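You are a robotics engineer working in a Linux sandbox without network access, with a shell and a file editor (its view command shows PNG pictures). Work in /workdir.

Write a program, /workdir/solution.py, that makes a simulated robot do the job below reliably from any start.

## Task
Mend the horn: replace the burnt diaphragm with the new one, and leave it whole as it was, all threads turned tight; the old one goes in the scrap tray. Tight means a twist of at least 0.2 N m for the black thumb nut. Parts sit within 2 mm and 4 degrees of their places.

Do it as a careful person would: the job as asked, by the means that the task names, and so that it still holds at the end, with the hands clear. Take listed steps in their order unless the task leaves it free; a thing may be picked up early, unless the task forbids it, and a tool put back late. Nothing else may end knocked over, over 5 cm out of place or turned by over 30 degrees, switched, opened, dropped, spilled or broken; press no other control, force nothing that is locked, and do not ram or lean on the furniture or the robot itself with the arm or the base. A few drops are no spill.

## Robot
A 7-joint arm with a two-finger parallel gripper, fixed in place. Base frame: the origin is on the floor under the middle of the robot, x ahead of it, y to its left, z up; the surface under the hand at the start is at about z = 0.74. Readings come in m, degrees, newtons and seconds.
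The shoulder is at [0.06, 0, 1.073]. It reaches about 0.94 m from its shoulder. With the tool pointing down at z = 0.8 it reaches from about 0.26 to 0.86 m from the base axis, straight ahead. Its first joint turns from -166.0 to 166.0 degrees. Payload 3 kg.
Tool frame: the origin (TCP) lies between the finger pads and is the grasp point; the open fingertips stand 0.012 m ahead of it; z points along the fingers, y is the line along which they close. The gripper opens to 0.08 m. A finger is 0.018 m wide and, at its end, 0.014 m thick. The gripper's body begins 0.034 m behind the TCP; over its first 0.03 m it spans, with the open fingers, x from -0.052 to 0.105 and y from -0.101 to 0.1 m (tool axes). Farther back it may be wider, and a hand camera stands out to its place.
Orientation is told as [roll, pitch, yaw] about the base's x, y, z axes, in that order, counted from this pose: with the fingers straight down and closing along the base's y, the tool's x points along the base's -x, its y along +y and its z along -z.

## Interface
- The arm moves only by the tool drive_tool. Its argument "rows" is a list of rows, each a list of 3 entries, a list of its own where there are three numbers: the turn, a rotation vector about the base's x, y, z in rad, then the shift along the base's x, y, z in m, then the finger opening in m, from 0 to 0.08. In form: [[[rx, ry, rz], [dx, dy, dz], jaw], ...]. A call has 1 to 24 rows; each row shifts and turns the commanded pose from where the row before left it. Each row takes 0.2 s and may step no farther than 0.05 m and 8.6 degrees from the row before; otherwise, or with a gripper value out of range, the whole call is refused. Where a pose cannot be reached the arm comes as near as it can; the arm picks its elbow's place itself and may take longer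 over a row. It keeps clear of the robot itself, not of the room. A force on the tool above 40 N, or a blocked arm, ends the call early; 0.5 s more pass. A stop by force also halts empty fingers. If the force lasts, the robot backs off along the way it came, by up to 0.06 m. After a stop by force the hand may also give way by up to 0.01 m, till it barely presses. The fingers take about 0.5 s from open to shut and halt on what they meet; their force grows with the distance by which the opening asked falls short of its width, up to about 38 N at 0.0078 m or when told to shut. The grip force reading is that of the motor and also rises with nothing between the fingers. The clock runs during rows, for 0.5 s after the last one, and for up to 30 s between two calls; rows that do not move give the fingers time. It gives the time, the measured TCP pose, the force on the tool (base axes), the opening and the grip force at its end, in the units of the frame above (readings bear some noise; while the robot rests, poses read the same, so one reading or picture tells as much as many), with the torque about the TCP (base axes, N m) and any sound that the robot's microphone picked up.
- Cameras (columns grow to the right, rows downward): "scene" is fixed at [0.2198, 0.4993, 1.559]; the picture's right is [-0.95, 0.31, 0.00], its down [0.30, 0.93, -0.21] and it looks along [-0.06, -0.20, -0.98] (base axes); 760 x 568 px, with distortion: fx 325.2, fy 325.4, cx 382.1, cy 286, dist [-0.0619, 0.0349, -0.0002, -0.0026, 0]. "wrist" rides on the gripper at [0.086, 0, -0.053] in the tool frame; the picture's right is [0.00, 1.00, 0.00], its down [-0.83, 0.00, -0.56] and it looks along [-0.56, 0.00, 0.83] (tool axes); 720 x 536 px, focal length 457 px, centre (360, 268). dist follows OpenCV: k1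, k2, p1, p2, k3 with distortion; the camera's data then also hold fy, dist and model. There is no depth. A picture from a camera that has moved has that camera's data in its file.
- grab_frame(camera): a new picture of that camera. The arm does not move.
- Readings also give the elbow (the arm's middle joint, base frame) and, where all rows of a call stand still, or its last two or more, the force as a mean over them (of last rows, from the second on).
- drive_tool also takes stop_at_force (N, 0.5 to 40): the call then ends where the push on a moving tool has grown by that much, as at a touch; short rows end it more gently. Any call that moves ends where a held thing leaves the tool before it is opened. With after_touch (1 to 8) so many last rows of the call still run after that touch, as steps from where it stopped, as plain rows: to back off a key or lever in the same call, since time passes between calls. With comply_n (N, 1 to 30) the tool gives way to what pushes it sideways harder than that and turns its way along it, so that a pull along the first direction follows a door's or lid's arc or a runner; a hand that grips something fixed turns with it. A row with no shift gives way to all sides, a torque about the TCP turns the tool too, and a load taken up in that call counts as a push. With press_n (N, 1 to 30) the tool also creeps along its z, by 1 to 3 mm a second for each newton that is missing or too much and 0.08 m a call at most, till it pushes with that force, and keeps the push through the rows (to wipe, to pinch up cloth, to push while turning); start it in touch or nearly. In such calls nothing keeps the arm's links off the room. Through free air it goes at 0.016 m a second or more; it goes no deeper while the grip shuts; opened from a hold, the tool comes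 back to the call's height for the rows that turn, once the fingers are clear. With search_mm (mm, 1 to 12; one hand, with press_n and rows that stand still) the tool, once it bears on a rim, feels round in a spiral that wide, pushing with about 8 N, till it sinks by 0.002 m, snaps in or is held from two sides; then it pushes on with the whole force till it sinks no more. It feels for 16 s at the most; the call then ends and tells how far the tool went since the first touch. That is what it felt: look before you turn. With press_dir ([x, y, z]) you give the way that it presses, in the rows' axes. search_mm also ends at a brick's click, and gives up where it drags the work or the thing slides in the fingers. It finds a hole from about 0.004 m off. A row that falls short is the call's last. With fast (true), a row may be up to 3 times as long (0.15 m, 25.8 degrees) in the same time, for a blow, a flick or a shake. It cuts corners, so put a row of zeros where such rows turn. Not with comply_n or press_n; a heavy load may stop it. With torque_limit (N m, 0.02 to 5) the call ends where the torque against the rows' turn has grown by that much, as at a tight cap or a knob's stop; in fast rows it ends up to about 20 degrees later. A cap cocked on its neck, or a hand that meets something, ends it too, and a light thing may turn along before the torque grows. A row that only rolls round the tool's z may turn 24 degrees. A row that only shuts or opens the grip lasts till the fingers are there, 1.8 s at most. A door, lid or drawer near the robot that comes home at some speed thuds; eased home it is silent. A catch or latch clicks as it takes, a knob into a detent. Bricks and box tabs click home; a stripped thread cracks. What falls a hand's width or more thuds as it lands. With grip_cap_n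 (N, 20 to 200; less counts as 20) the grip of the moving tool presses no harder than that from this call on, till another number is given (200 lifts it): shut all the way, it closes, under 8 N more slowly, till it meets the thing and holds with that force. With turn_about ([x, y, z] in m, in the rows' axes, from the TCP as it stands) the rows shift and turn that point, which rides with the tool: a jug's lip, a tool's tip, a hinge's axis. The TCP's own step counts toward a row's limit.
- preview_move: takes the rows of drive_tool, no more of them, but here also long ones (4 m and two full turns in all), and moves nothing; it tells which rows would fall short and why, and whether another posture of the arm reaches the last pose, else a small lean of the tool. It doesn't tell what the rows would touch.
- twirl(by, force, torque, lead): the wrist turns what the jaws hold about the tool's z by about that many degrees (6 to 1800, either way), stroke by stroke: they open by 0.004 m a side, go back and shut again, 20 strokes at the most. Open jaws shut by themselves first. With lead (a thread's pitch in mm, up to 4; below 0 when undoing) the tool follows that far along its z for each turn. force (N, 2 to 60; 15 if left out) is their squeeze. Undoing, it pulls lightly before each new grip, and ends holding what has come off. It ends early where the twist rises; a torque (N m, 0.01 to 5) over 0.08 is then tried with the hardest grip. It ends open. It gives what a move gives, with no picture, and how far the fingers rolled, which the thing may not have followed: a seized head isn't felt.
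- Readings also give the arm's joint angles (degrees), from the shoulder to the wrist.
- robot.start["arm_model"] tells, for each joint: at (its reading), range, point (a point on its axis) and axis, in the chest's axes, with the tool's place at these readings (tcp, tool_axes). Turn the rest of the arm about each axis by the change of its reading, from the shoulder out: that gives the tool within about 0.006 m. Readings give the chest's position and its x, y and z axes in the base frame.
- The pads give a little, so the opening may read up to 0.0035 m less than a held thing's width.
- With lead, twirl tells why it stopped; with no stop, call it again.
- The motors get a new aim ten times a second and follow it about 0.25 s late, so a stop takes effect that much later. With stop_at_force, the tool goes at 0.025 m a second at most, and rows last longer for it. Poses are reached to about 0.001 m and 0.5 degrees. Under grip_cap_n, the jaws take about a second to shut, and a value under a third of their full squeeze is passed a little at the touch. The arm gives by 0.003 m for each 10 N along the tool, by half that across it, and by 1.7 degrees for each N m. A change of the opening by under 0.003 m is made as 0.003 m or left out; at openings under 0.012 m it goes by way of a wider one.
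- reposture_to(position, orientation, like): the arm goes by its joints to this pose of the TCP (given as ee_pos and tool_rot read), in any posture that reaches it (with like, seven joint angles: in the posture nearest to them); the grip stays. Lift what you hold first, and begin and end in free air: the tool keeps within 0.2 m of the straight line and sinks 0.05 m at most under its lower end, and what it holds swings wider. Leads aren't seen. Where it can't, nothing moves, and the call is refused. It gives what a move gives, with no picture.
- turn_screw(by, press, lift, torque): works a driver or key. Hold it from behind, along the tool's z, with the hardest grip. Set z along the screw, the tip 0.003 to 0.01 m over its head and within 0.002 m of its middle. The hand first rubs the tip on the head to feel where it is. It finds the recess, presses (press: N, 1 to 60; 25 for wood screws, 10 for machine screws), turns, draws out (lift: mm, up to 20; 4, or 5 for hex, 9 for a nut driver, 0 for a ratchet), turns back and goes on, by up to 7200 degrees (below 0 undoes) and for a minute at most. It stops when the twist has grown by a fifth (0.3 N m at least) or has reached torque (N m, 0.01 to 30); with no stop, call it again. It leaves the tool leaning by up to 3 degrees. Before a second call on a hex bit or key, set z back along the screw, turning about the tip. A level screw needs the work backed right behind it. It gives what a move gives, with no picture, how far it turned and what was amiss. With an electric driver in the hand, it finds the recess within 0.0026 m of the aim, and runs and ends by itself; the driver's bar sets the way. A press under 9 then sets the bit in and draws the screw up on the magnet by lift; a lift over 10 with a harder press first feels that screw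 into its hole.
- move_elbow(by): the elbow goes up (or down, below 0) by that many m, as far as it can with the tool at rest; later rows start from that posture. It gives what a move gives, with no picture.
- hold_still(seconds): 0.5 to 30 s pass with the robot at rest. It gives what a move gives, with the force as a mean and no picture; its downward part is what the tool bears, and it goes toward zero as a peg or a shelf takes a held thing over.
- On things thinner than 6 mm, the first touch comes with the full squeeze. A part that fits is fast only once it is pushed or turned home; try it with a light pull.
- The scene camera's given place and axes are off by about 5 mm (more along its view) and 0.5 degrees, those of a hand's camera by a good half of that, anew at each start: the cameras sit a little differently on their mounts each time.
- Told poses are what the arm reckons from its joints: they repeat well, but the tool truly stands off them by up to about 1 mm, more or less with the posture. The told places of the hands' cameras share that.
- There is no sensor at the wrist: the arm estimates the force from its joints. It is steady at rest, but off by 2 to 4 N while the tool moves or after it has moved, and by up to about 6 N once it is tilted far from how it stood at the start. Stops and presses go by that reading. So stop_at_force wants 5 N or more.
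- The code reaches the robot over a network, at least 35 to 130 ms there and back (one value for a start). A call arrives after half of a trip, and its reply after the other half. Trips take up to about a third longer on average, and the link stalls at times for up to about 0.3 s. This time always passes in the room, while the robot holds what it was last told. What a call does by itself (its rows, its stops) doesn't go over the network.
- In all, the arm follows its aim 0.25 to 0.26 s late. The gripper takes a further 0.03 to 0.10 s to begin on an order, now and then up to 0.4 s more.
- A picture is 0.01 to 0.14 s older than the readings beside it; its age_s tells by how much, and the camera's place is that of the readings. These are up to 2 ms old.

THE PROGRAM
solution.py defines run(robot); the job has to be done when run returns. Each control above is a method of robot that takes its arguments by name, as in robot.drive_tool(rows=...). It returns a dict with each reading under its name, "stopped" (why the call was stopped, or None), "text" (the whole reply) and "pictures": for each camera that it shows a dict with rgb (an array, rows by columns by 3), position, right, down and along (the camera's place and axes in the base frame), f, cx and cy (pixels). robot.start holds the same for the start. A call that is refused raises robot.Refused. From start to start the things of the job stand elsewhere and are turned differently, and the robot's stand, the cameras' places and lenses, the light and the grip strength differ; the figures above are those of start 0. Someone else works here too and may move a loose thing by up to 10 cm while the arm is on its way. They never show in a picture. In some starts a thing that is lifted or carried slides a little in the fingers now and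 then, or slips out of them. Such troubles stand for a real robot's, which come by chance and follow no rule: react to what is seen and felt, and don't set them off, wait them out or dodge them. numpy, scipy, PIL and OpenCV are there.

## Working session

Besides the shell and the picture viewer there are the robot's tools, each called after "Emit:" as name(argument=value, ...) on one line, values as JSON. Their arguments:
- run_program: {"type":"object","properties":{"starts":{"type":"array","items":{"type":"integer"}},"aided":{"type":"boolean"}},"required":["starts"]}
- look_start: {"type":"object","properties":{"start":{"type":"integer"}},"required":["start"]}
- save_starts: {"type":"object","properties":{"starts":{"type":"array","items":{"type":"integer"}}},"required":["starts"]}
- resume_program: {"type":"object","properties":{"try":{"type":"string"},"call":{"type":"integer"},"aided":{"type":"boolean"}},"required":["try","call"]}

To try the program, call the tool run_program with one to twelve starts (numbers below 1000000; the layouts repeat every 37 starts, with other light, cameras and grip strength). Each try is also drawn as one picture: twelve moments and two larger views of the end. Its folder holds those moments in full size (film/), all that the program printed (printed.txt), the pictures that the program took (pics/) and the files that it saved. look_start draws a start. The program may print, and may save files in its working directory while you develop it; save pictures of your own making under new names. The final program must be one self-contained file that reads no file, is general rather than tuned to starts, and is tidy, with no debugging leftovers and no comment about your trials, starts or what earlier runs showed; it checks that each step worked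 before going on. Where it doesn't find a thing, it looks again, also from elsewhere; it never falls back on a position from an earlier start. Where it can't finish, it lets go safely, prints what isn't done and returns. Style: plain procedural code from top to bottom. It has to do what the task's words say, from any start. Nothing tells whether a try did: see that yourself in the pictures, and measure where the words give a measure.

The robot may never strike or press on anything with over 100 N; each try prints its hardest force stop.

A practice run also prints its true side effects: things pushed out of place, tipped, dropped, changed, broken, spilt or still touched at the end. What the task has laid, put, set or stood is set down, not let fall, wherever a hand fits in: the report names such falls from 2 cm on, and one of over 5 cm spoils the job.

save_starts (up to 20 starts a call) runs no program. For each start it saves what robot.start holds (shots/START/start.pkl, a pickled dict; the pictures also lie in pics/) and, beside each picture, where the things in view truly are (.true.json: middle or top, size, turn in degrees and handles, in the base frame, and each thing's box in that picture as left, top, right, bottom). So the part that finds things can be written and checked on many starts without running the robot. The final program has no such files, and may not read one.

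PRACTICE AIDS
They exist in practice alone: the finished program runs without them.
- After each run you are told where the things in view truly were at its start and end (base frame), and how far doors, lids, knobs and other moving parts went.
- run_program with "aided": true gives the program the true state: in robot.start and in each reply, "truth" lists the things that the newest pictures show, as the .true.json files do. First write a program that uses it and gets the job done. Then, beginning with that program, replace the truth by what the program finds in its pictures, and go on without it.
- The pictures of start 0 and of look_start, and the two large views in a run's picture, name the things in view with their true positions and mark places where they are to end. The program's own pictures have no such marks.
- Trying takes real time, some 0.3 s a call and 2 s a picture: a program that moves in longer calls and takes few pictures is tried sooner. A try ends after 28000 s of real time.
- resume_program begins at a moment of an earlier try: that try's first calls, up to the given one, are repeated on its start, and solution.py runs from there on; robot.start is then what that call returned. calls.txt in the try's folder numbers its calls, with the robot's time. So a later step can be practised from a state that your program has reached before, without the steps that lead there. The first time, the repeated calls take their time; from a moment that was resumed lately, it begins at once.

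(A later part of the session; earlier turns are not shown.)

View /workdir/view/sc0.png

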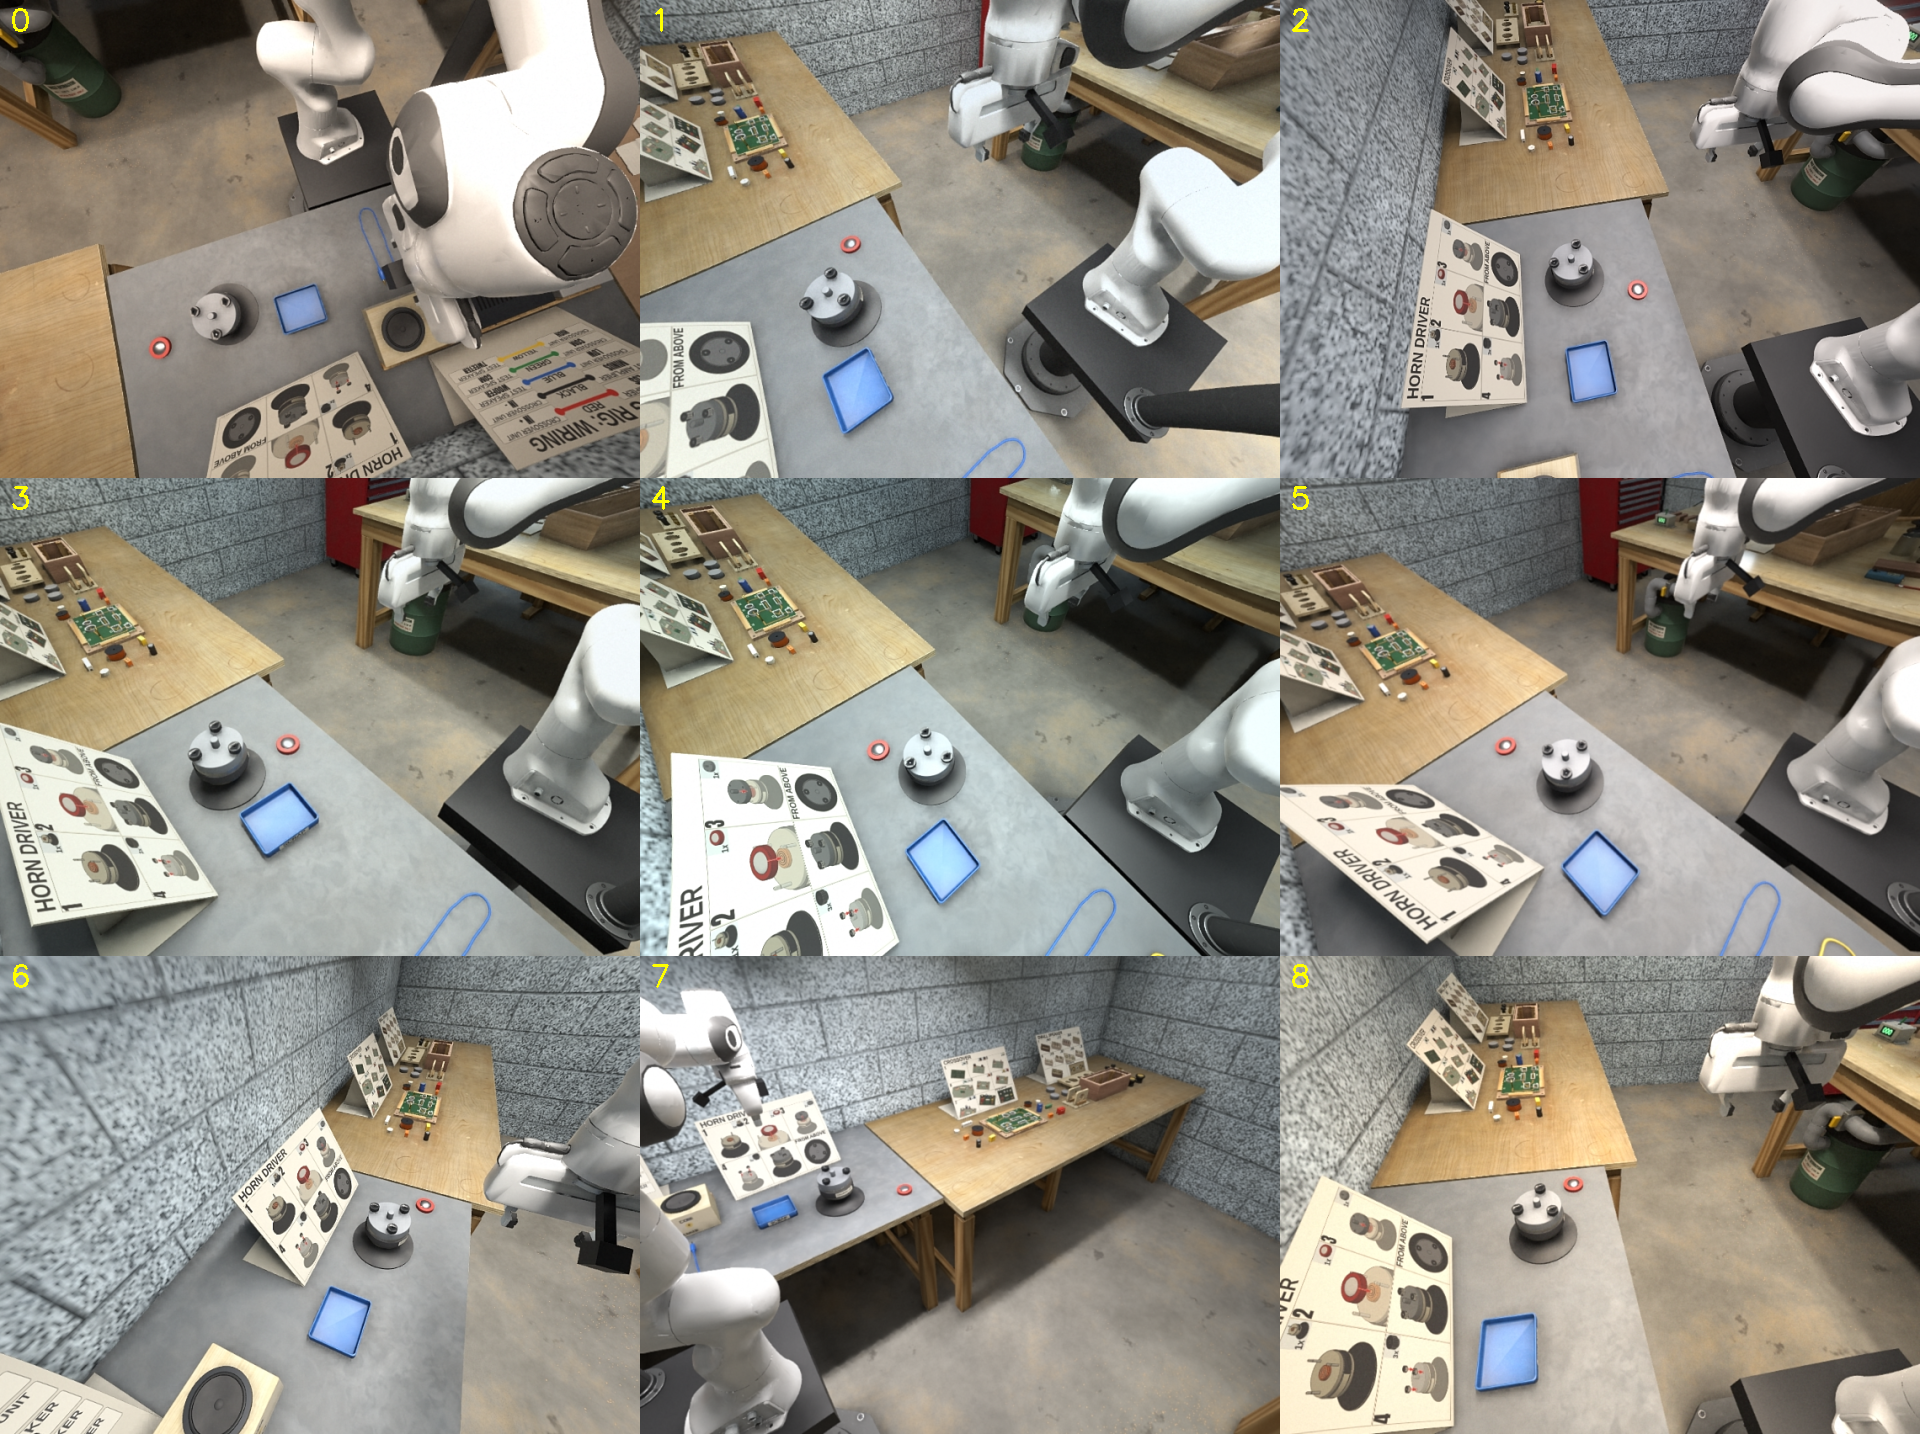

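View /workdir/view/sc9.png

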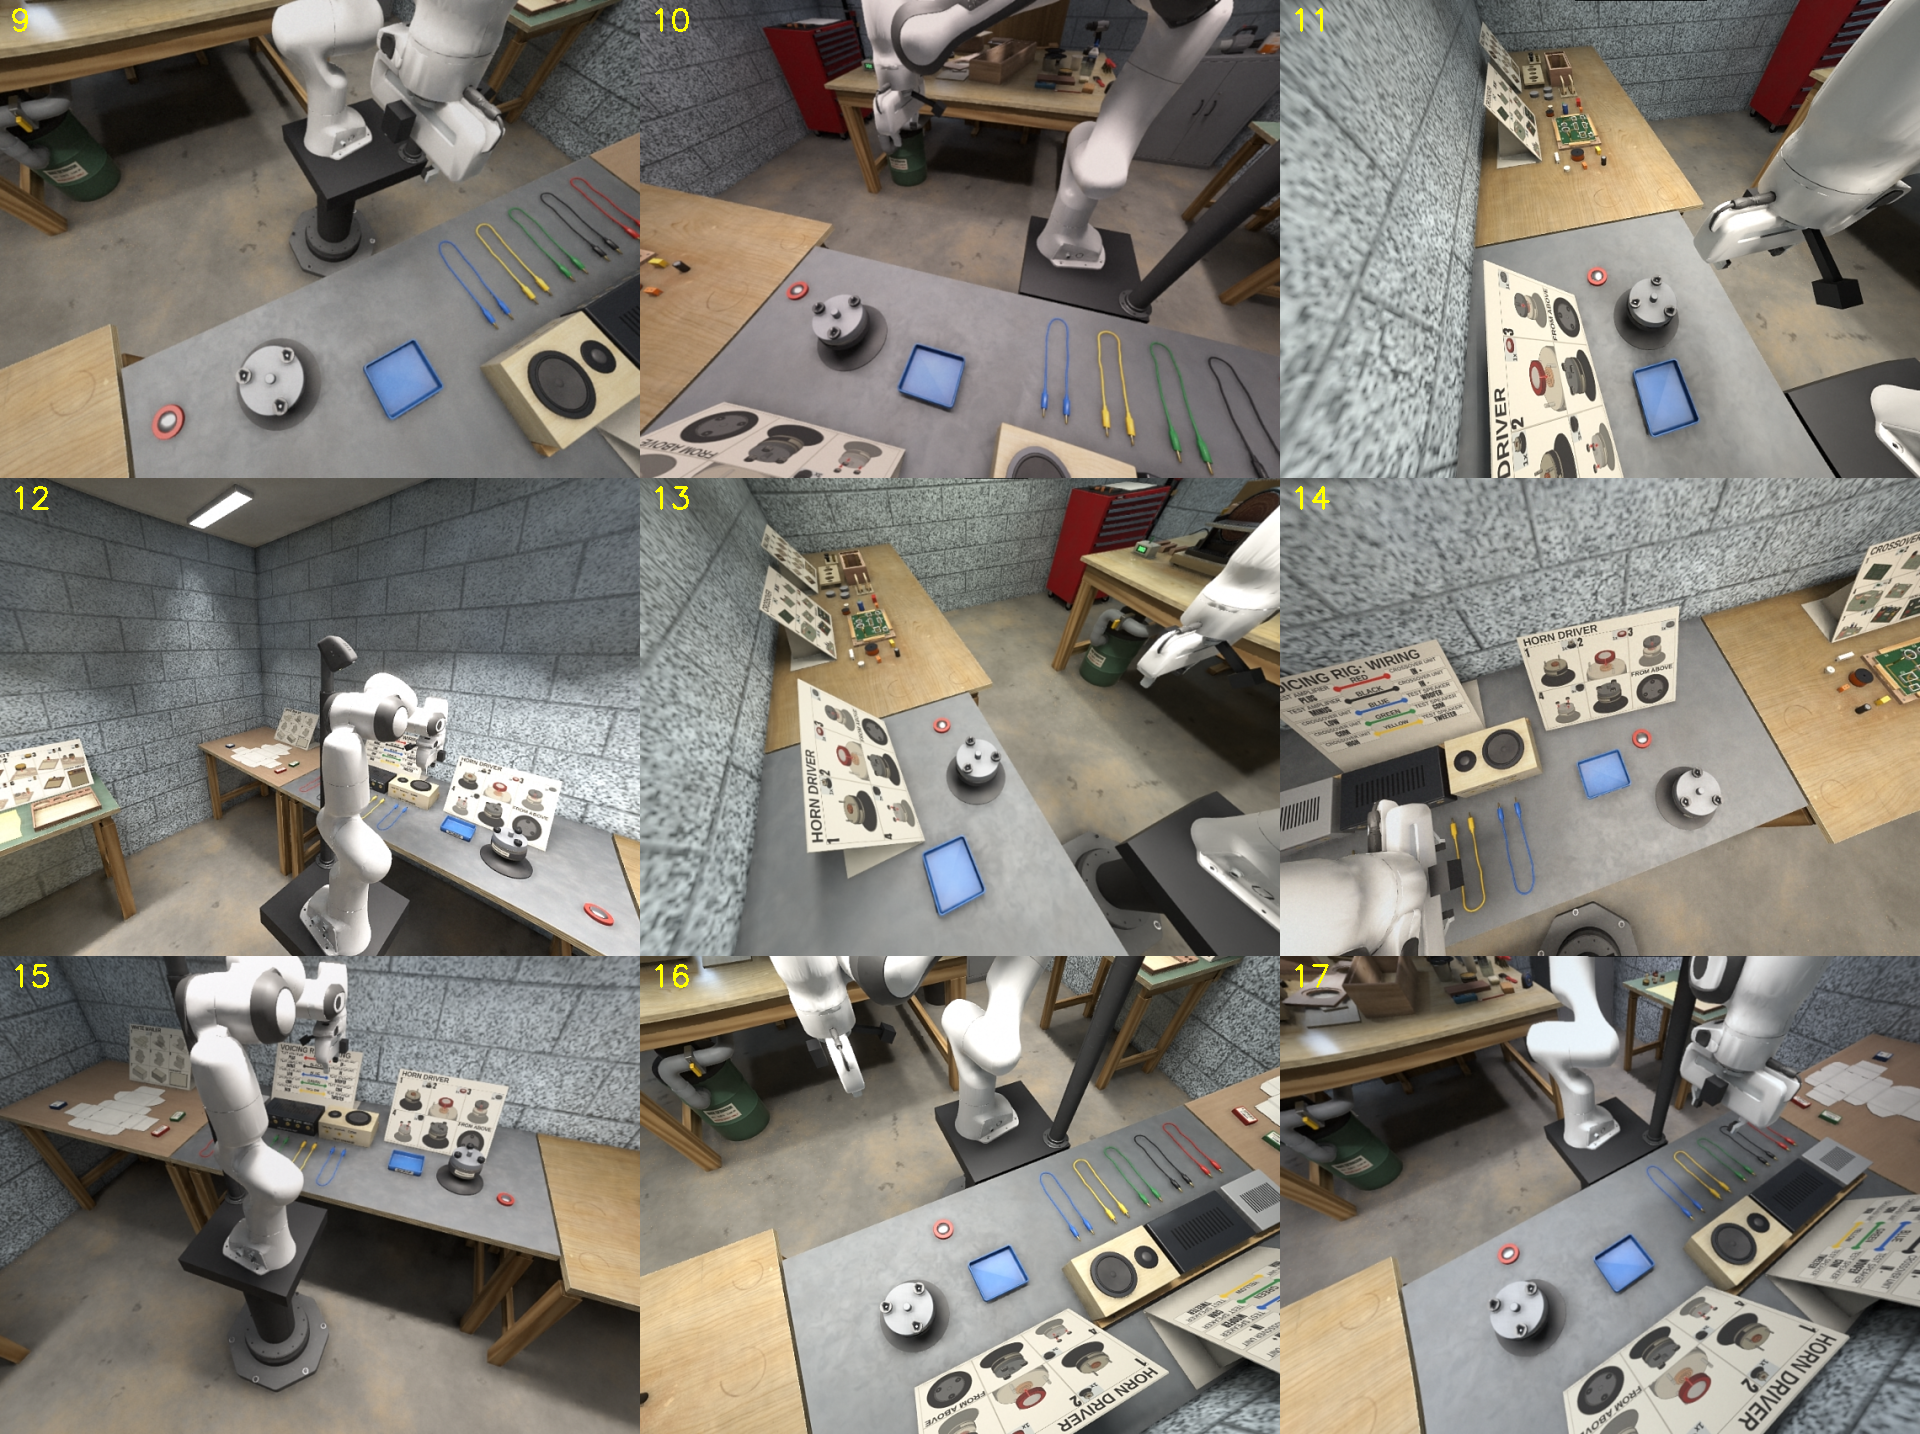

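View /workdir/view/sc18.png

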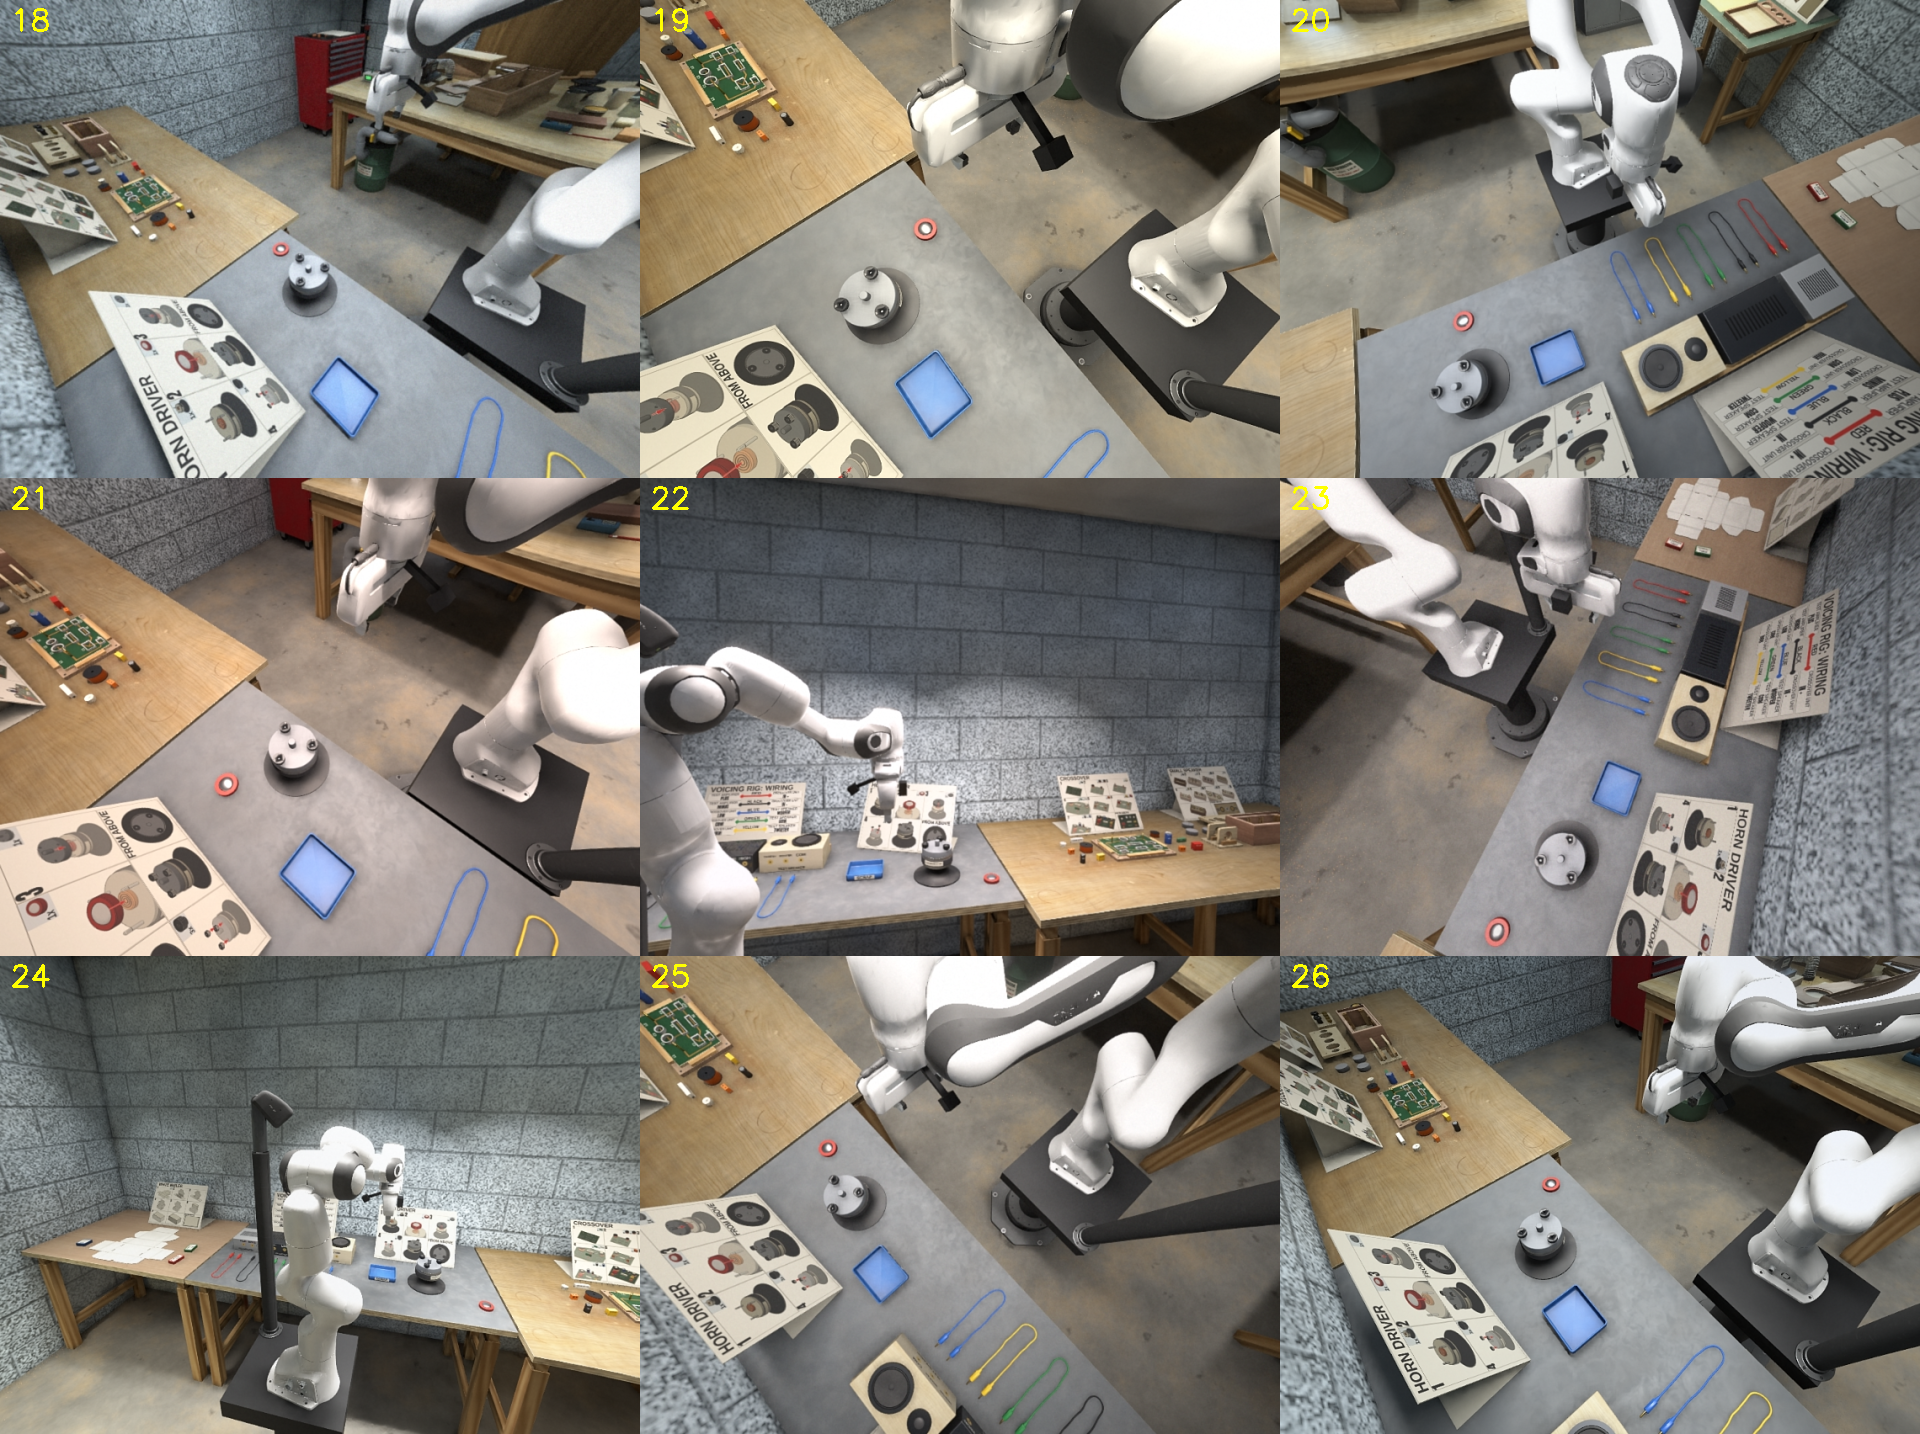

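View /workdir/view/sc27.png

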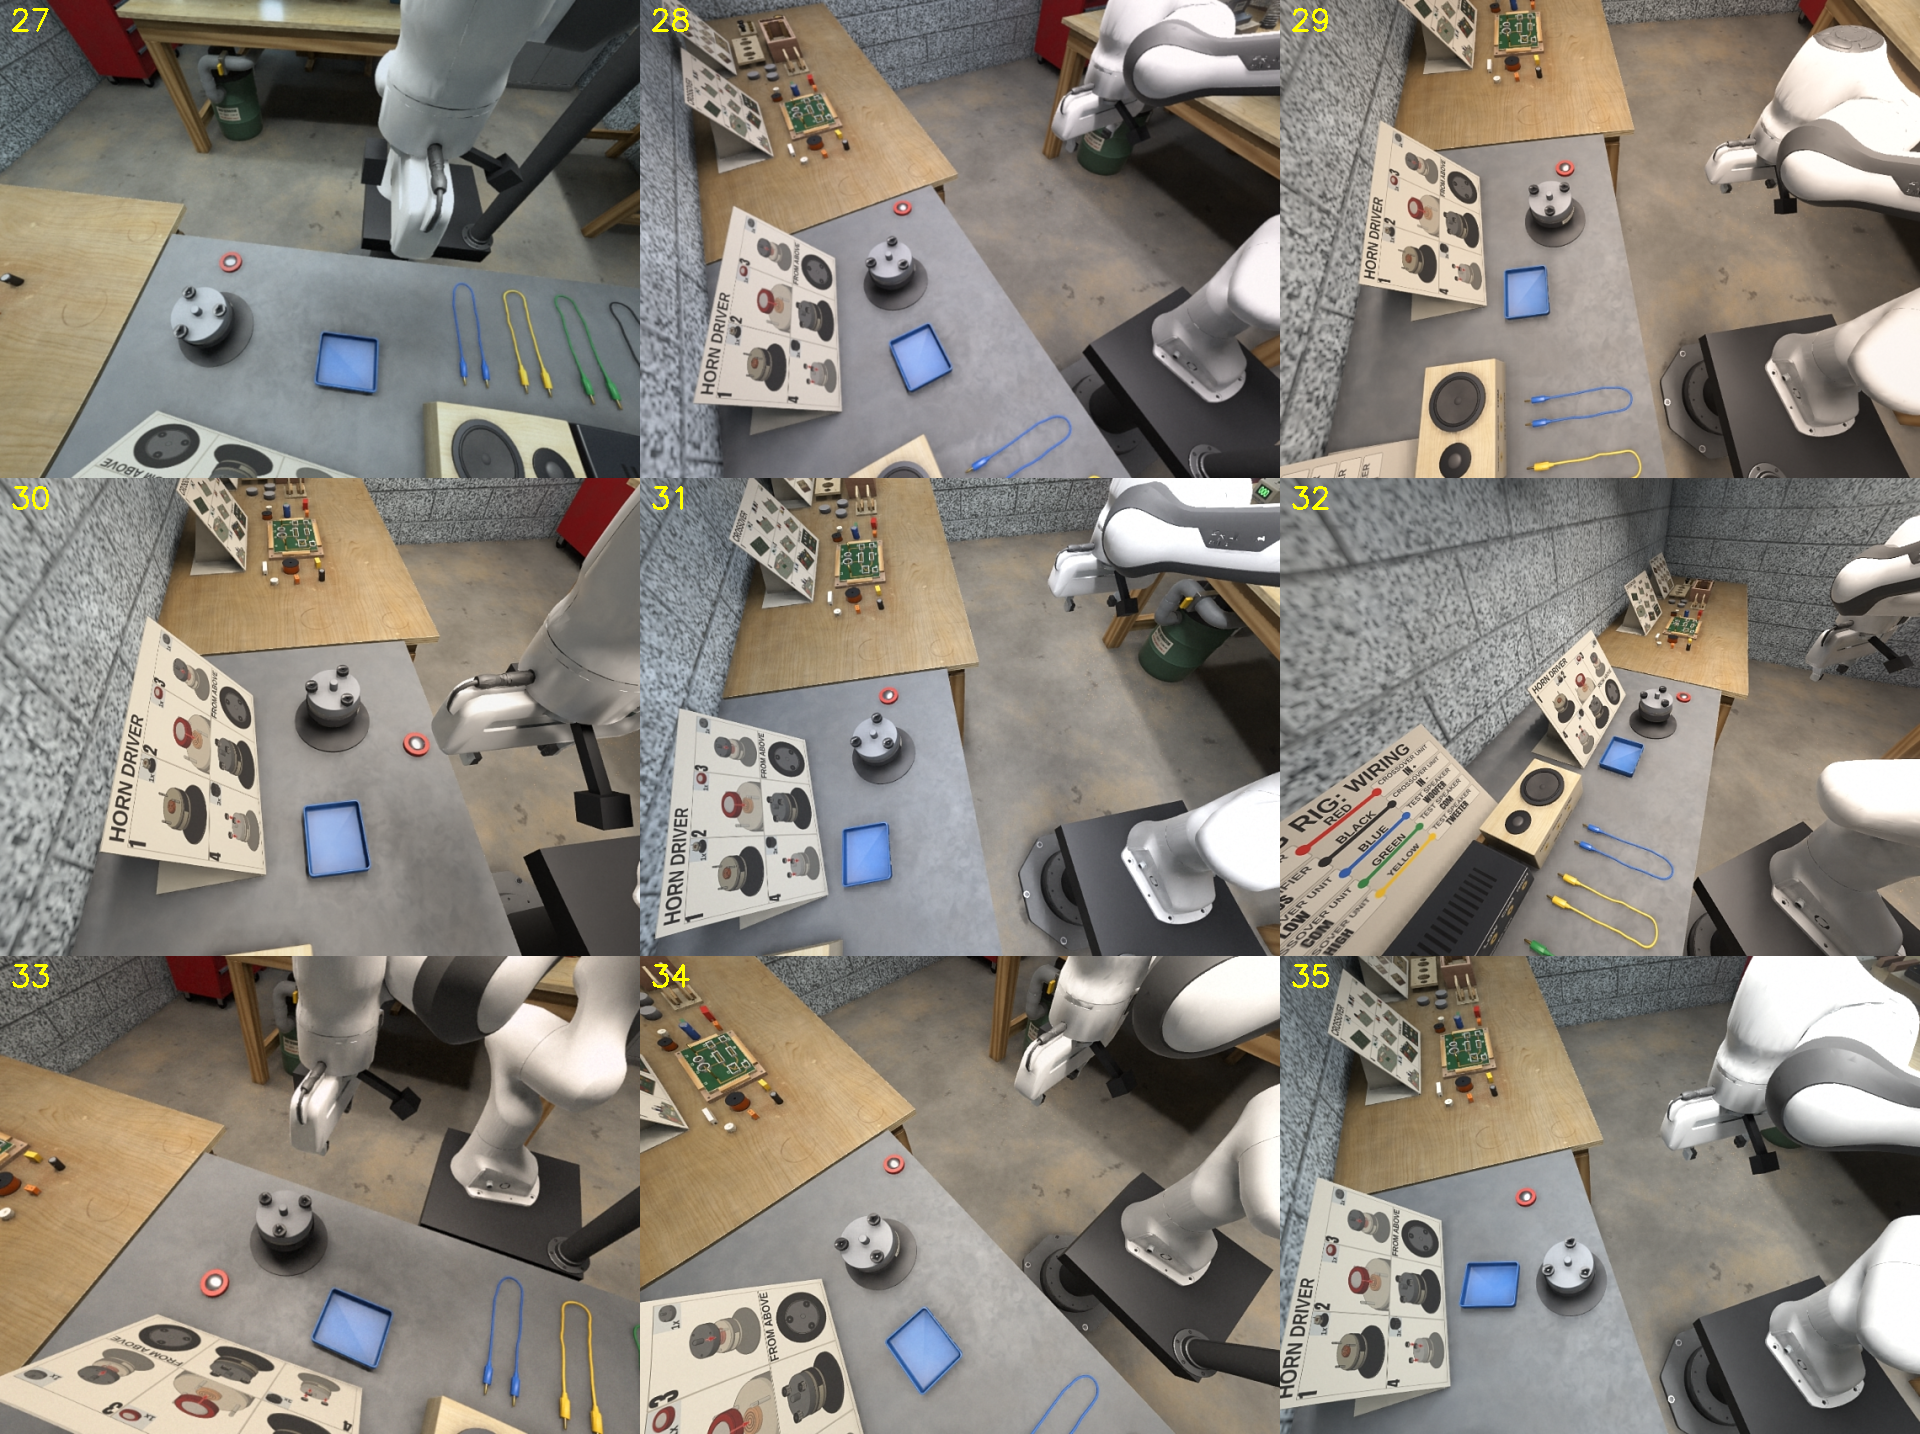

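```bash
cd /workdir; cat > tab2.py <<'E'
import json,pickle,numpy as np
for s in range(37):
    T={}
    for c in ('scene','wrist'):
        for t in json.load(open(f'shots/{s}/pics/000_{c}.true.json'))['things']:
            if 'centre' in t:
                T[t['name']]=(t['centre'][:2],t.get('yaw'))
    d=pickle.load(open(f'shots/{s}/start.pkl','rb'))
    r=lambda p: round(float(np.hypot(p[0]-0.06,p[1])),3)
    print(s,'H',T.get('horn driver'),r(T['horn driver'][0]),'D',T.get('diaphragm')[0],r(T['diaphragm'][0]),'T',T.get('scrap tray'),'L',T.get('horn driver leaflet'),'S',T.get('test speaker',[None])[0], d['joint angles'])
E
python3 tab2.py; sed -n '/^32 /,/^33 /p' tab.txt
```

```text
0 H ([0.484, 0.447], -1.0) 0.616 D [0.692, 0.478] 0.792 T ([0.28, 0.5], 0.0) L None S [0.0, 0.635] [63.5, -11.9, 23.1, 120.2, 4.9, 70.8, 84.6]
1 H ([0.413, 0.607], 1.0) 0.702 D [0.605, 0.52] 0.753 T None L None S None [58.6, -40.4, -14.2, 144.6, -9.3, 75.3, 50.1]
2 H ([0.445, 0.652], 5.0) 0.757 D [0.371, 0.478] 0.57 T None L None S None [36.1, -11.5, 0.9, 119.1, 0.2, 72.4, 36.9]
3 H ([0.537, 0.536], 1.0) 0.718 D [0.518, 0.374] 0.591 T None L None S None [23.7, -35.4, -3.4, 151.6, -2.2, 63.7, 21.9]
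4 H ([0.46, 0.395], 0.0) 0.562 D [0.6, 0.472] 0.717 T None L None S None [9.1, -29.8, 0.8, 145.9, 0.5, 63.9, 9.6]
5 H ([0.536, 0.451], 51.0) 0.656 D [0.754, 0.504] 0.858 T None L None S None [10.0, -23.7, 0.1, 137.3, 0.0, 66.3, 10.2]
6 H ([0.539, 0.516], -11.0) 0.704 D [0.732, 0.423] 0.794 T ([0.28, 0.55], 0.0) L None S None [42.4, -20.0, 0.4, 135.5, 0.2, 64.4, 42.7]
7 H ([0.443, 0.535], 12.0) 0.658 D [0.663, 0.444] 0.749 T ([0.23, 0.6], 0.0) L None S None [64.9, -5.3, 0.9, 112.1, 0.1, 73.1, 65.7]
8 H ([0.563, 0.575], 19.0) 0.764 D [0.734, 0.481] 0.828 T None L None S None [24.1, -20.8, 1.2, 129.9, 0.6, 70.9, 25.0]
9 H ([0.464, 0.593], -1.0) 0.718 D [0.686, 0.566] 0.844 T None L None S None [77.9, -20.8, 1.0, 135.6, 0.4, 65.2, 78.7]
10 H ([0.564, 0.466], 29.0) 0.686 D [0.793, 0.395] 0.833 T None L None S None [7.6, -14.3, 0.4, 129.1, 0.0, 65.3, 7.9]
11 H ([0.417, 0.475], 1.0) 0.594 D [0.564, 0.577] 0.766 T ([0.23, 0.5], 0.0) L ([0.306, 0.736], 4.0) S None [51.6, -11.0, 1.1, 125.9, 0.2, 65.2, 52.7]
12 H ([0.378, 0.63], -25.0) 0.706 D [0.625, 0.564] 0.798 T ([0.18, 0.7], 0.0) L None S None [69.6, -6.3, 18.2, 122.4, 2.2, 63.6, 86.9]
13 H ([0.486, 0.496], 31.0) 0.654 D [0.695, 0.527] 0.825 T None L None S None [17.4, -34.5, 1.0, 150.9, 0.6, 63.6, 17.9]
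14 H ([0.482, 0.513], -16.0) 0.664 D [0.425, 0.715] 0.803 T None L None S [0.0, 0.785] [25.6, -19.4, 66.1, 119.5, 18.9, 69.7, 83.6]
15 H ([0.59, 0.536], -1.0) 0.754 D [0.753, 0.473] 0.839 T None L None S [0.1, 0.685] [67.6, -7.7, 20.3, 119.7, 3.0, 67.5, 86.7]
16 H ([0.469, 0.507], 6.0) 0.651 D [0.314, 0.323] 0.411 T None L None S None [11.7, -37.6, 2.4, 144.0, 1.5, 73.6, 13.2]
17 H ([0.499, 0.477], -10.0) 0.648 D [0.483, 0.299] 0.518 T ([0.23, 0.5], 0.0) L None S [-0.05, 0.635] [49.8, -27.5, 45.0, 134.9, 20.8, 66.7, 82.9]
18 H ([0.486, 0.398], 16.0) 0.583 D [0.678, 0.347] 0.709 T None L None S None [3.3, -18.5, 0.5, 126.3, 0.2, 72.2, 3.7]
19 H ([0.402, 0.59], -16.0) 0.682 D [0.493, 0.4] 0.589 T None L None S None [41.4, -16.1, 1.5, 131.7, 0.5, 64.4, 42.6]
20 H ([0.557, 0.575], 22.0) 0.76 D [0.556, 0.396] 0.635 T None L None S None [68.2, -32.0, 24.3, 148.0, 14.4, 62.5, 82.4]
21 H ([0.436, 0.336], 4.0) 0.504 D [0.537, 0.494] 0.687 T None L None S None [20.0, -36.7, 1.4, 147.1, 0.9, 69.5, 20.7]
22 H ([0.545, 0.592], -21.0) 0.765 D [0.737, 0.517] 0.852 T None L None S None [43.3, -19.3, 1.4, 136.4, 0.4, 62.9, 44.3]
23 H ([0.496, 0.588], -34.0) 0.732 D [0.72, 0.503] 0.83 T None L None S None [58.2, -26.9, 34.6, 137.3, 16.3, 66.2, 83.1]
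24 H ([0.441, 0.627], 40.0) 0.734 D [0.679, 0.505] 0.799 T ([0.23, 0.65], 0.0) L None S None [69.5, -12.3, 0.0, 122.7, 0.0, 69.6, 69.5]
25 H ([0.397, 0.62], 21.0) 0.706 D [0.611, 0.582] 0.801 T None L None S None [49.8, -19.2, 0.4, 134.6, 0.1, 64.7, 50.0]
26 H ([0.487, 0.498], -20.0) 0.656 D [0.678, 0.351] 0.711 T None L None S None [26.0, -36.0, 2.9, 141.3, 1.8, 74.7, 28.0]
27 H ([0.493, 0.515], -20.0) 0.673 D [0.509, 0.344] 0.566 T ([0.18, 0.55], 0.0) L None S None [76.3, -22.5, 0.7, 132.4, 0.3, 70.0, 76.9]
28 H ([0.557, 0.574], -1.0) 0.759 D [0.799, 0.455] 0.868 T None L None S None [18.4, -29.2, 2.7, 135.9, 1.3, 73.3, 20.3]
29 H ([0.542, 0.562], -32.0) 0.74 D [0.724, 0.517] 0.842 T None L None S None [24.9, -33.3, 1.6, 152.8, 1.0, 60.5, 25.7]
30 H ([0.507, 0.569], -2.0) 0.724 D [0.415, 0.39] 0.527 T ([0.23, 0.6], 0.0) L None S None [70.7, -17.9, 0.0, 136.7, 0.0, 61.3, 70.6]
31 H ([0.438, 0.646], 18.0) 0.748 D [0.63, 0.62] 0.842 T None L None S None [17.2, -15.3, 0.9, 125.4, 0.2, 69.9, 18.0]
32 H ([0.666, 0.044], -26.0) 0.608 D [0.748, -0.151] 0.704 T None L None S None [-30.5, -36.7, -5.1, 150.7, -3.5, 65.8, -33.3]
33 H ([0.43, 0.374], 18.0) 0.526 D [0.525, 0.529] 0.704 T ([0.23, 0.5], 0.0) L None S None [48.4, -19.9, 0.0, 138.8, 0.0, 61.1, 48.4]
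34 H ([0.463, 0.553], -29.0) 0.684 D [0.644, 0.383] 0.698 T None L None S None [27.4, -34.4, -4.6, 153.0, -3.0, 61.3, 25.1]
35 H ([0.342, 0.481], 9.0) 0.558 D [0.616, 0.545] 0.779 T None L None S None [36.3, -37.5, 0.6, 141.5, 0.4, 76.0, 36.6]
36 H ([0.385, 0.518], -55.0) 0.612 D [0.566, 0.503] 0.713 T None L None S None [60.5, -27.2, 34.8, 128.2, 15.7, 75.3, 88.1]
32 ee [0.3426, -0.2075, 1.0872] [-0.2, 0.0, 0.1] cam [0.0524 0.499  1.4001] 318.2 456.8 None
     horn driver [([0.666, 0.044, 0.801], -26.0, 'w')] [0.176, 0.176, 0.123]
     diaphragm [([0.748, -0.151, 0.749], -36.0, 'w')] [0.058, 0.058, 0.018]
     driver cover [([0.666, 0.044, 0.854], -26.0, 'w')] [0.112, 0.112, 0.044]
     black thumb nut [([0.686, 0.086, 0.862], -26.0, 'w'), ([0.62, 0.042, 0.862], -26.0, 'w'), ([0.691, 0.006, 0.862], -26.0, 'w')] [0.026, 0.026, 0.016]
33 ee [0.3477, 0.3246, 1.0779] [0.0, 0.0, 0.0] cam [0.2226 0.6439 1.3928] 390.0 456.8 None
```

```bash
cd /workdir; cat > lib0.py <<'E'
import numpy as np, cv2
from scipy.spatial.transform import Rotation as Rot
R0=np.diag([-1.,1.,-1.])
S={}
def rot_of(rpy): return Rot.from_euler('xyz',rpy,degrees=True).as_matrix()@R0
def init(robot):
    S['robot']=robot; S['r']=robot.start
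    S['p']=np.array(robot.start['ee_pos']); S['R']=rot_of(robot.start['tool_rot']); S['jaw']=min(0.08,robot.start['gripper_width'])
def show(tag,r):
    print(tag,'t',r['time'],'p',r['ee_pos'],r['tool_rot'],'F',r['contact_force'],'T',r['ft_torque'],'w',r['gripper_width'],r['finger_force'],'stop',r['stopped'])
def full(tag,r):
    print('---',tag); print(r['text'])
def sync(r):
    S['r']=r; S['p']=np.array(r['ee_pos']); S['R']=rot_of(r['tool_rot'])
def move(p=None,rpy=None,jaw=None,step=0.04,rstep=8,R=None,tail=0,**kw):
    robot=S['robot']
    p=S['p'] if p is None else np.array(p,float)
    if R is None: R=S['R'] if rpy is None else rot_of(rpy)
    if jaw is not None: S['jaw']=jaw
    d=p-S['p']; rv=Rot.from_matrix(R@S['R'].T).as_rotvec()
    n=max(1,int(np.ceil(max(np.linalg.norm(d)/step,np.degrees(np.linalg.norm(rv))/rstep))))
    rows=[[list(rv/n),list(d/n),S['jaw']]]*n+[[[0,0,0],[0,0,0],S['jaw']]]*tail
    while rows:
        r=robot.drive_tool(rows=rows[:24],**kw); rows=rows[24:]
        if r['stopped']: break
    sync(r)
    return r
def look_at(target,dist,yaw,pitch=0):
    R=Rot.from_euler('z',yaw,degrees=True).as_matrix()@Rot.from_euler('y',pitch,degrees=True).as_matrix()@R0
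    cam=np.array(target)-dist*(R@np.array([-0.5633,0,0.8263]))
    return cam-R@np.array([0.086,0,-0.053]),R
def things(r,name): return [t for t in r['truth'] if t['name']==name and 'centre' in t]
E
cat > body.py <<'E'
def run(robot):
    init(robot)
    print(robot.start['truth'])
    H=np.array(things(robot.start,'horn driver')[0]['centre']); D=np.array(things(robot.start,'diaphragm')[0]['centre'])
    p,R=look_at([0.306,0.736,0.873],0.36,90,-15)
    r=move(p,R=R); full('leaflet',r); print(list(r['pictures']))
    robot.grab_frame(camera='wrist')
    for dx in (-0.1,0.1):
        p,R=look_at([0.306+dx,0.736,0.873],0.27,90,-15)
        r=move(p,R=R); show('leaflet',r)
        robot.grab_frame(camera='wrist')
    p,R=look_at([H[0],H[1],0.86],0.25,50,0)
    r=move(p,R=R); show('horn',r); robot.grab_frame(camera='wrist')
    p,R=look_at([H[0],H[1],0.86],0.15,50,0)
    r=move(p,R=R); show('horn',r); robot.grab_frame(camera='wrist')
    p,R=look_at([H[0],H[1],0.86],0.2,50,34)
    r=move(p,R=R); show('horn',r); robot.grab_frame(camera='wrist')
    p,R=look_at([H[0],H[1],0.83],0.22,50,-25)
    r=move(p,R=R); show('horn',r); robot.grab_frame(camera='wrist')
    r=move([0.45,0.45,1.0],[0,0,50])
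    p,R=look_at(D,0.14,-30,0)
    r=move([p[0],p[1],1.0],R=R)
    r=move(p,R=R); show('dia',r); r=robot.grab_frame(camera='wrist'); full('grab',r)
E
cat lib0.py body.py > solution.py
```

```text
(no output)
```

Emit:
run_program(starts=[11], aided=true)

```text
start 11: the program ran to its end; ended at 21 s after 18 calls; force stops 0; side effects: none; picture: runs/004_start11/film.png
truly, at the start (base frame, m): horn driver middle [0.417, 0.475, 0.801], turned 1.0 degrees; diaphragm middle [0.564, 0.577, 0.749], turned -95.0 degrees; driver cover middle [0.417, 0.475, 0.854], turned 1.0 degrees; black thumb nut middle [0.416, 0.521, 0.862], turned 1.0 degrees; black thumb nut middle [0.378, 0.452, 0.862], turned 1.0 degrees; black thumb nut middle [0.457, 0.453, 0.862], turned 1.0 degrees; scrap tray top [0.23, 0.5, 0.744], turned 0.0 degrees; scrap tray middle [0.23, 0.5, 0.752], turned 0.0 degrees; horn driver leaflet middle [0.306, 0.736, 0.873], turned 4.0 degrees
truly, at the end (base frame, m): horn driver middle [0.417, 0.475, 0.801], turned 1.0 degrees; diaphragm middle [0.564, 0.577, 0.749], turned -95.0 degrees; driver cover middle [0.417, 0.475, 0.854], turned 1.0 degrees; black thumb nut middle [0.416, 0.521, 0.862], turned 1.0 degrees; black thumb nut middle [0.378, 0.452, 0.862], turned 1.0 degrees; scrap tray top [0.23, 0.5, 0.744], turned 0.0 degrees; horn driver leaflet middle [0.306, 0.736, 0.873], turned 4.0 degrees; scrap tray middle [0.23, 0.5, 0.752], turned 0.0 degrees
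': [0.417, 0.475, 0.801], 'size': [0.176, 0.176, 0.123], 'yaw': 1.0, 'tilt': 0, 'foot_top_z': [0.74, 0.863]}, {'name': 'diaphragm', 'centre': [0.564, 0.577, 0.749], 'size': [0.058, 0.058, 0.018], 'yaw': -95.0, 'tilt': 0, 'foot_top_z': [0.74, 0.758]}, {'name': 'driver cover', 'centre': [0.417, 0.475, 0.854], 'size': [0.112, 0.112, 0.044], 'yaw': 1.0, 'tilt': 0, 'foot_top_z': [0.832, 0.876]}, {'name': 'black thumb nut', 'centre': [0.416, 0.521, 0.862], 'size': [0.026, 0.026, 0.016], 'yaw': 1.0, 'tilt': 0, 'foot_top_z': [0.854, 0.87]}, {'name': 'black thumb nut', 'centre': [0.378, 0.452, 0.862], 'size': [0.026, 0.026, 0.016], 'yaw': 1.0, 'tilt': 0, 'foot_top_z': [0.854, 0.87]}, {'name': 'black thumb nut', 'centre': [0.457, 0.453, 0.862], 'size': [0.026, 0.026, 0.016], 'yaw': 1.0, 'tilt': 0, 'foot_top_z': [0.854, 0.87]}, {'name': 'scrap tray', 'top': [0.23, 0.5, 0.744], 'size': [0.12, 0.1], 'yaw': 0.0}, {'name': 'scrap tray', 'centre': [0.23, 0.5, 0.752], 'size': [0.13, 0.11, 0.025], 'yaw': 0.0, 'tilt': 0, 'foot_top_z': [0.74, 0.765]}, {'name': 'horn driver leaflet', 'centre': [0.306, 0.736, 0.873], 'size': [0.42, 0.193, 0.265], 'yaw': 4.0, 'tilt': 0, 'foot_top_z': [0.74, 1.005]}]
--- leaflet
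time: 3.0
ee_pos: [0.3054, 0.5597, 1.079]
tool_rot: [-0.1, -14.9, 90.1]
contact_force: [1.7, -1.8, -1.2]
ft_torque: [0.07, 0.11, 0.15]
gripper_width: 0.08
finger_force: 0.1
joint angles: [58.8, 4.0, 6.4, 116.5, 7.9, 46.2, -29.7]
elbow: [0.106, 0.0929, 1.3828]
joints allow a turn about the tool's z of: [150.0, -180.0]
chest position: [0.0001, -0.0, 1.073]
chest axes: [[1.0, 0.0, 0.0], [0.0, 1.0, 0.0], [0.0, 0.0, 1.0]]
[]
leaflet t 4.6 p [0.2062, 0.6275, 1.0203] [-0.2, -14.9, 89.8] F [-0.6, -0.9, -1.7] T [0.11, -0.23, -0.02] w 0.08 0.1 stop None
leaflet t 6.3 p [0.4056, 0.6287, 1.0209] [0.5, -15.1, 90.0] F [-0.6, -1.2, -2.1] T [0.06, -0.23, -0.12] w 0.08 0.1 stop None
horn t 8.4 p [0.3821, 0.4329, 1.0129] [-0.2, -0.1, 50.1] F [-1.2, 1.1, -2.3] T [-0.28, -0.21, 0.04] w 0.08 0.1 stop None
horn t 9.8 p [0.418, 0.4758, 0.931] [0.1, 0.0, 50.1] F [-1.7, 0.5, -2.7] T [-0.24, -0.24, 0.02] w 0.08 0.1 stop None
horn t 11.5 p [0.443, 0.5062, 0.9682] [0.0, 33.9, 50.0] F [-1.7, 1.7, -2.9] T [-0.2, -0.09, -0.01] w 0.08 0.1 stop None
horn t 14.2 p [0.3593, 0.4073, 0.9303] [0.1, -24.9, 50.0] F [-1.2, 0.8, -1.3] T [-0.11, -0.35, -0.12] w 0.08 0.1 stop None
dia t 20.3 p [0.5696, 0.5732, 0.8121] [0.4, 0.0, -29.7] F [-1.4, 0.6, -2.4] T [-0.11, -0.22, -0.04] w 0.08 0.1 stop None
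--- grab
taken
```

```bash
cd /workdir; ls runs/004_start11 runs/004_start11/*/; cat runs/004_start11/calls.txt | cut -c1-200
```

```text
runs/004_start11:
calls.txt
film
film.png
pics
printed.txt
solution.py

runs/004_start11/film/:
00_0s.png
01_0s.png
02_6s.png
03_6s.png
04_6s.png
05_12s.png
06_12s.png
07_19s.png
08_19s.png
09_19s.png
10_21s.png
11_21s.png

runs/004_start11/pics/:
000_scene.json
000_scene.png
000_wrist.json
000_wrist.png
002_wrist.json
002_wrist.png
004_wrist.json
004_wrist.png
007_wrist.json
007_wrist.png
009_wrist.json
009_wrist.png
011_wrist.json
011_wrist.png
014_wrist.json
014_wrist.png
016_wrist.json
016_wrist.png
021_wrist.json
021_wrist.png
1 3.0 s drive_tool
2 3.1 s grab_frame
3 4.6 s drive_tool
4 4.7 s grab_frame
5 6.3 s drive_tool
6 6.4 s grab_frame
7 8.4 s drive_tool
8 8.5 s grab_frame
9 9.8 s drive_tool
10 9.9 s grab_frame
11 11.5 s drive_tool
12 11.8 s grab_frame
13 14.2 s drive_tool
14 14.3 s grab_frame
15 15.7 s drive_tool
16 18.5 s drive_tool
17 20.3 s drive_tool
18 20.4 s grab_frame
```

View /workdir/runs/004_start11/pics/002_wrist.png

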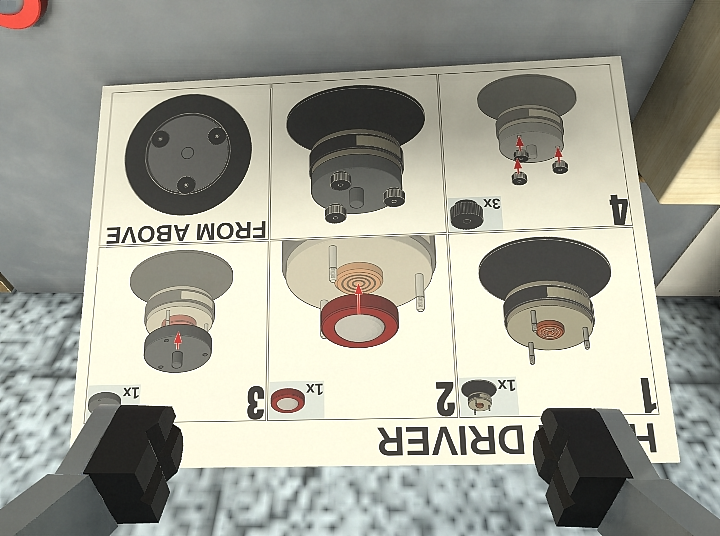

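View /workdir/runs/004_start11/pics/007_wrist.png

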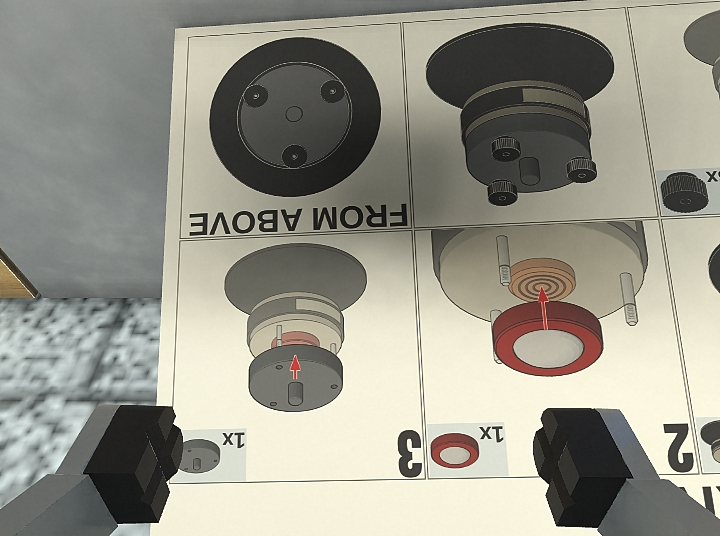

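```bash
cd /workdir; cat > mont.py <<'E'
import sys,cv2,numpy as np
out=sys.argv[1]; cols=int(sys.argv[2]); sc=float(sys.argv[3]); ims=[]
for f in sys.argv[4:]:
    im=cv2.imread(f); im=cv2.resize(im,(int(720*sc),int(536*sc)),interpolation=cv2.INTER_AREA if sc<1 else cv2.INTER_CUBIC)
    cv2.putText(im,f.split('/')[-1][:-4],(5,18),0,0.6,(0,255,255),1); ims.append(im)
while len(ims)%cols: ims.append(ims[0]*0)
cv2.imwrite(out,np.vstack([np.hstack(ims[i:i+cols]) for i in range(0,len(ims),cols)]))
E
cd runs/004_start11/pics; python3 /workdir/mont.py /workdir/view/m.png 2 1.3 011_wrist.png 014_wrist.png 016_wrist.png 021_wrist.png
```

```text
(no output)
```

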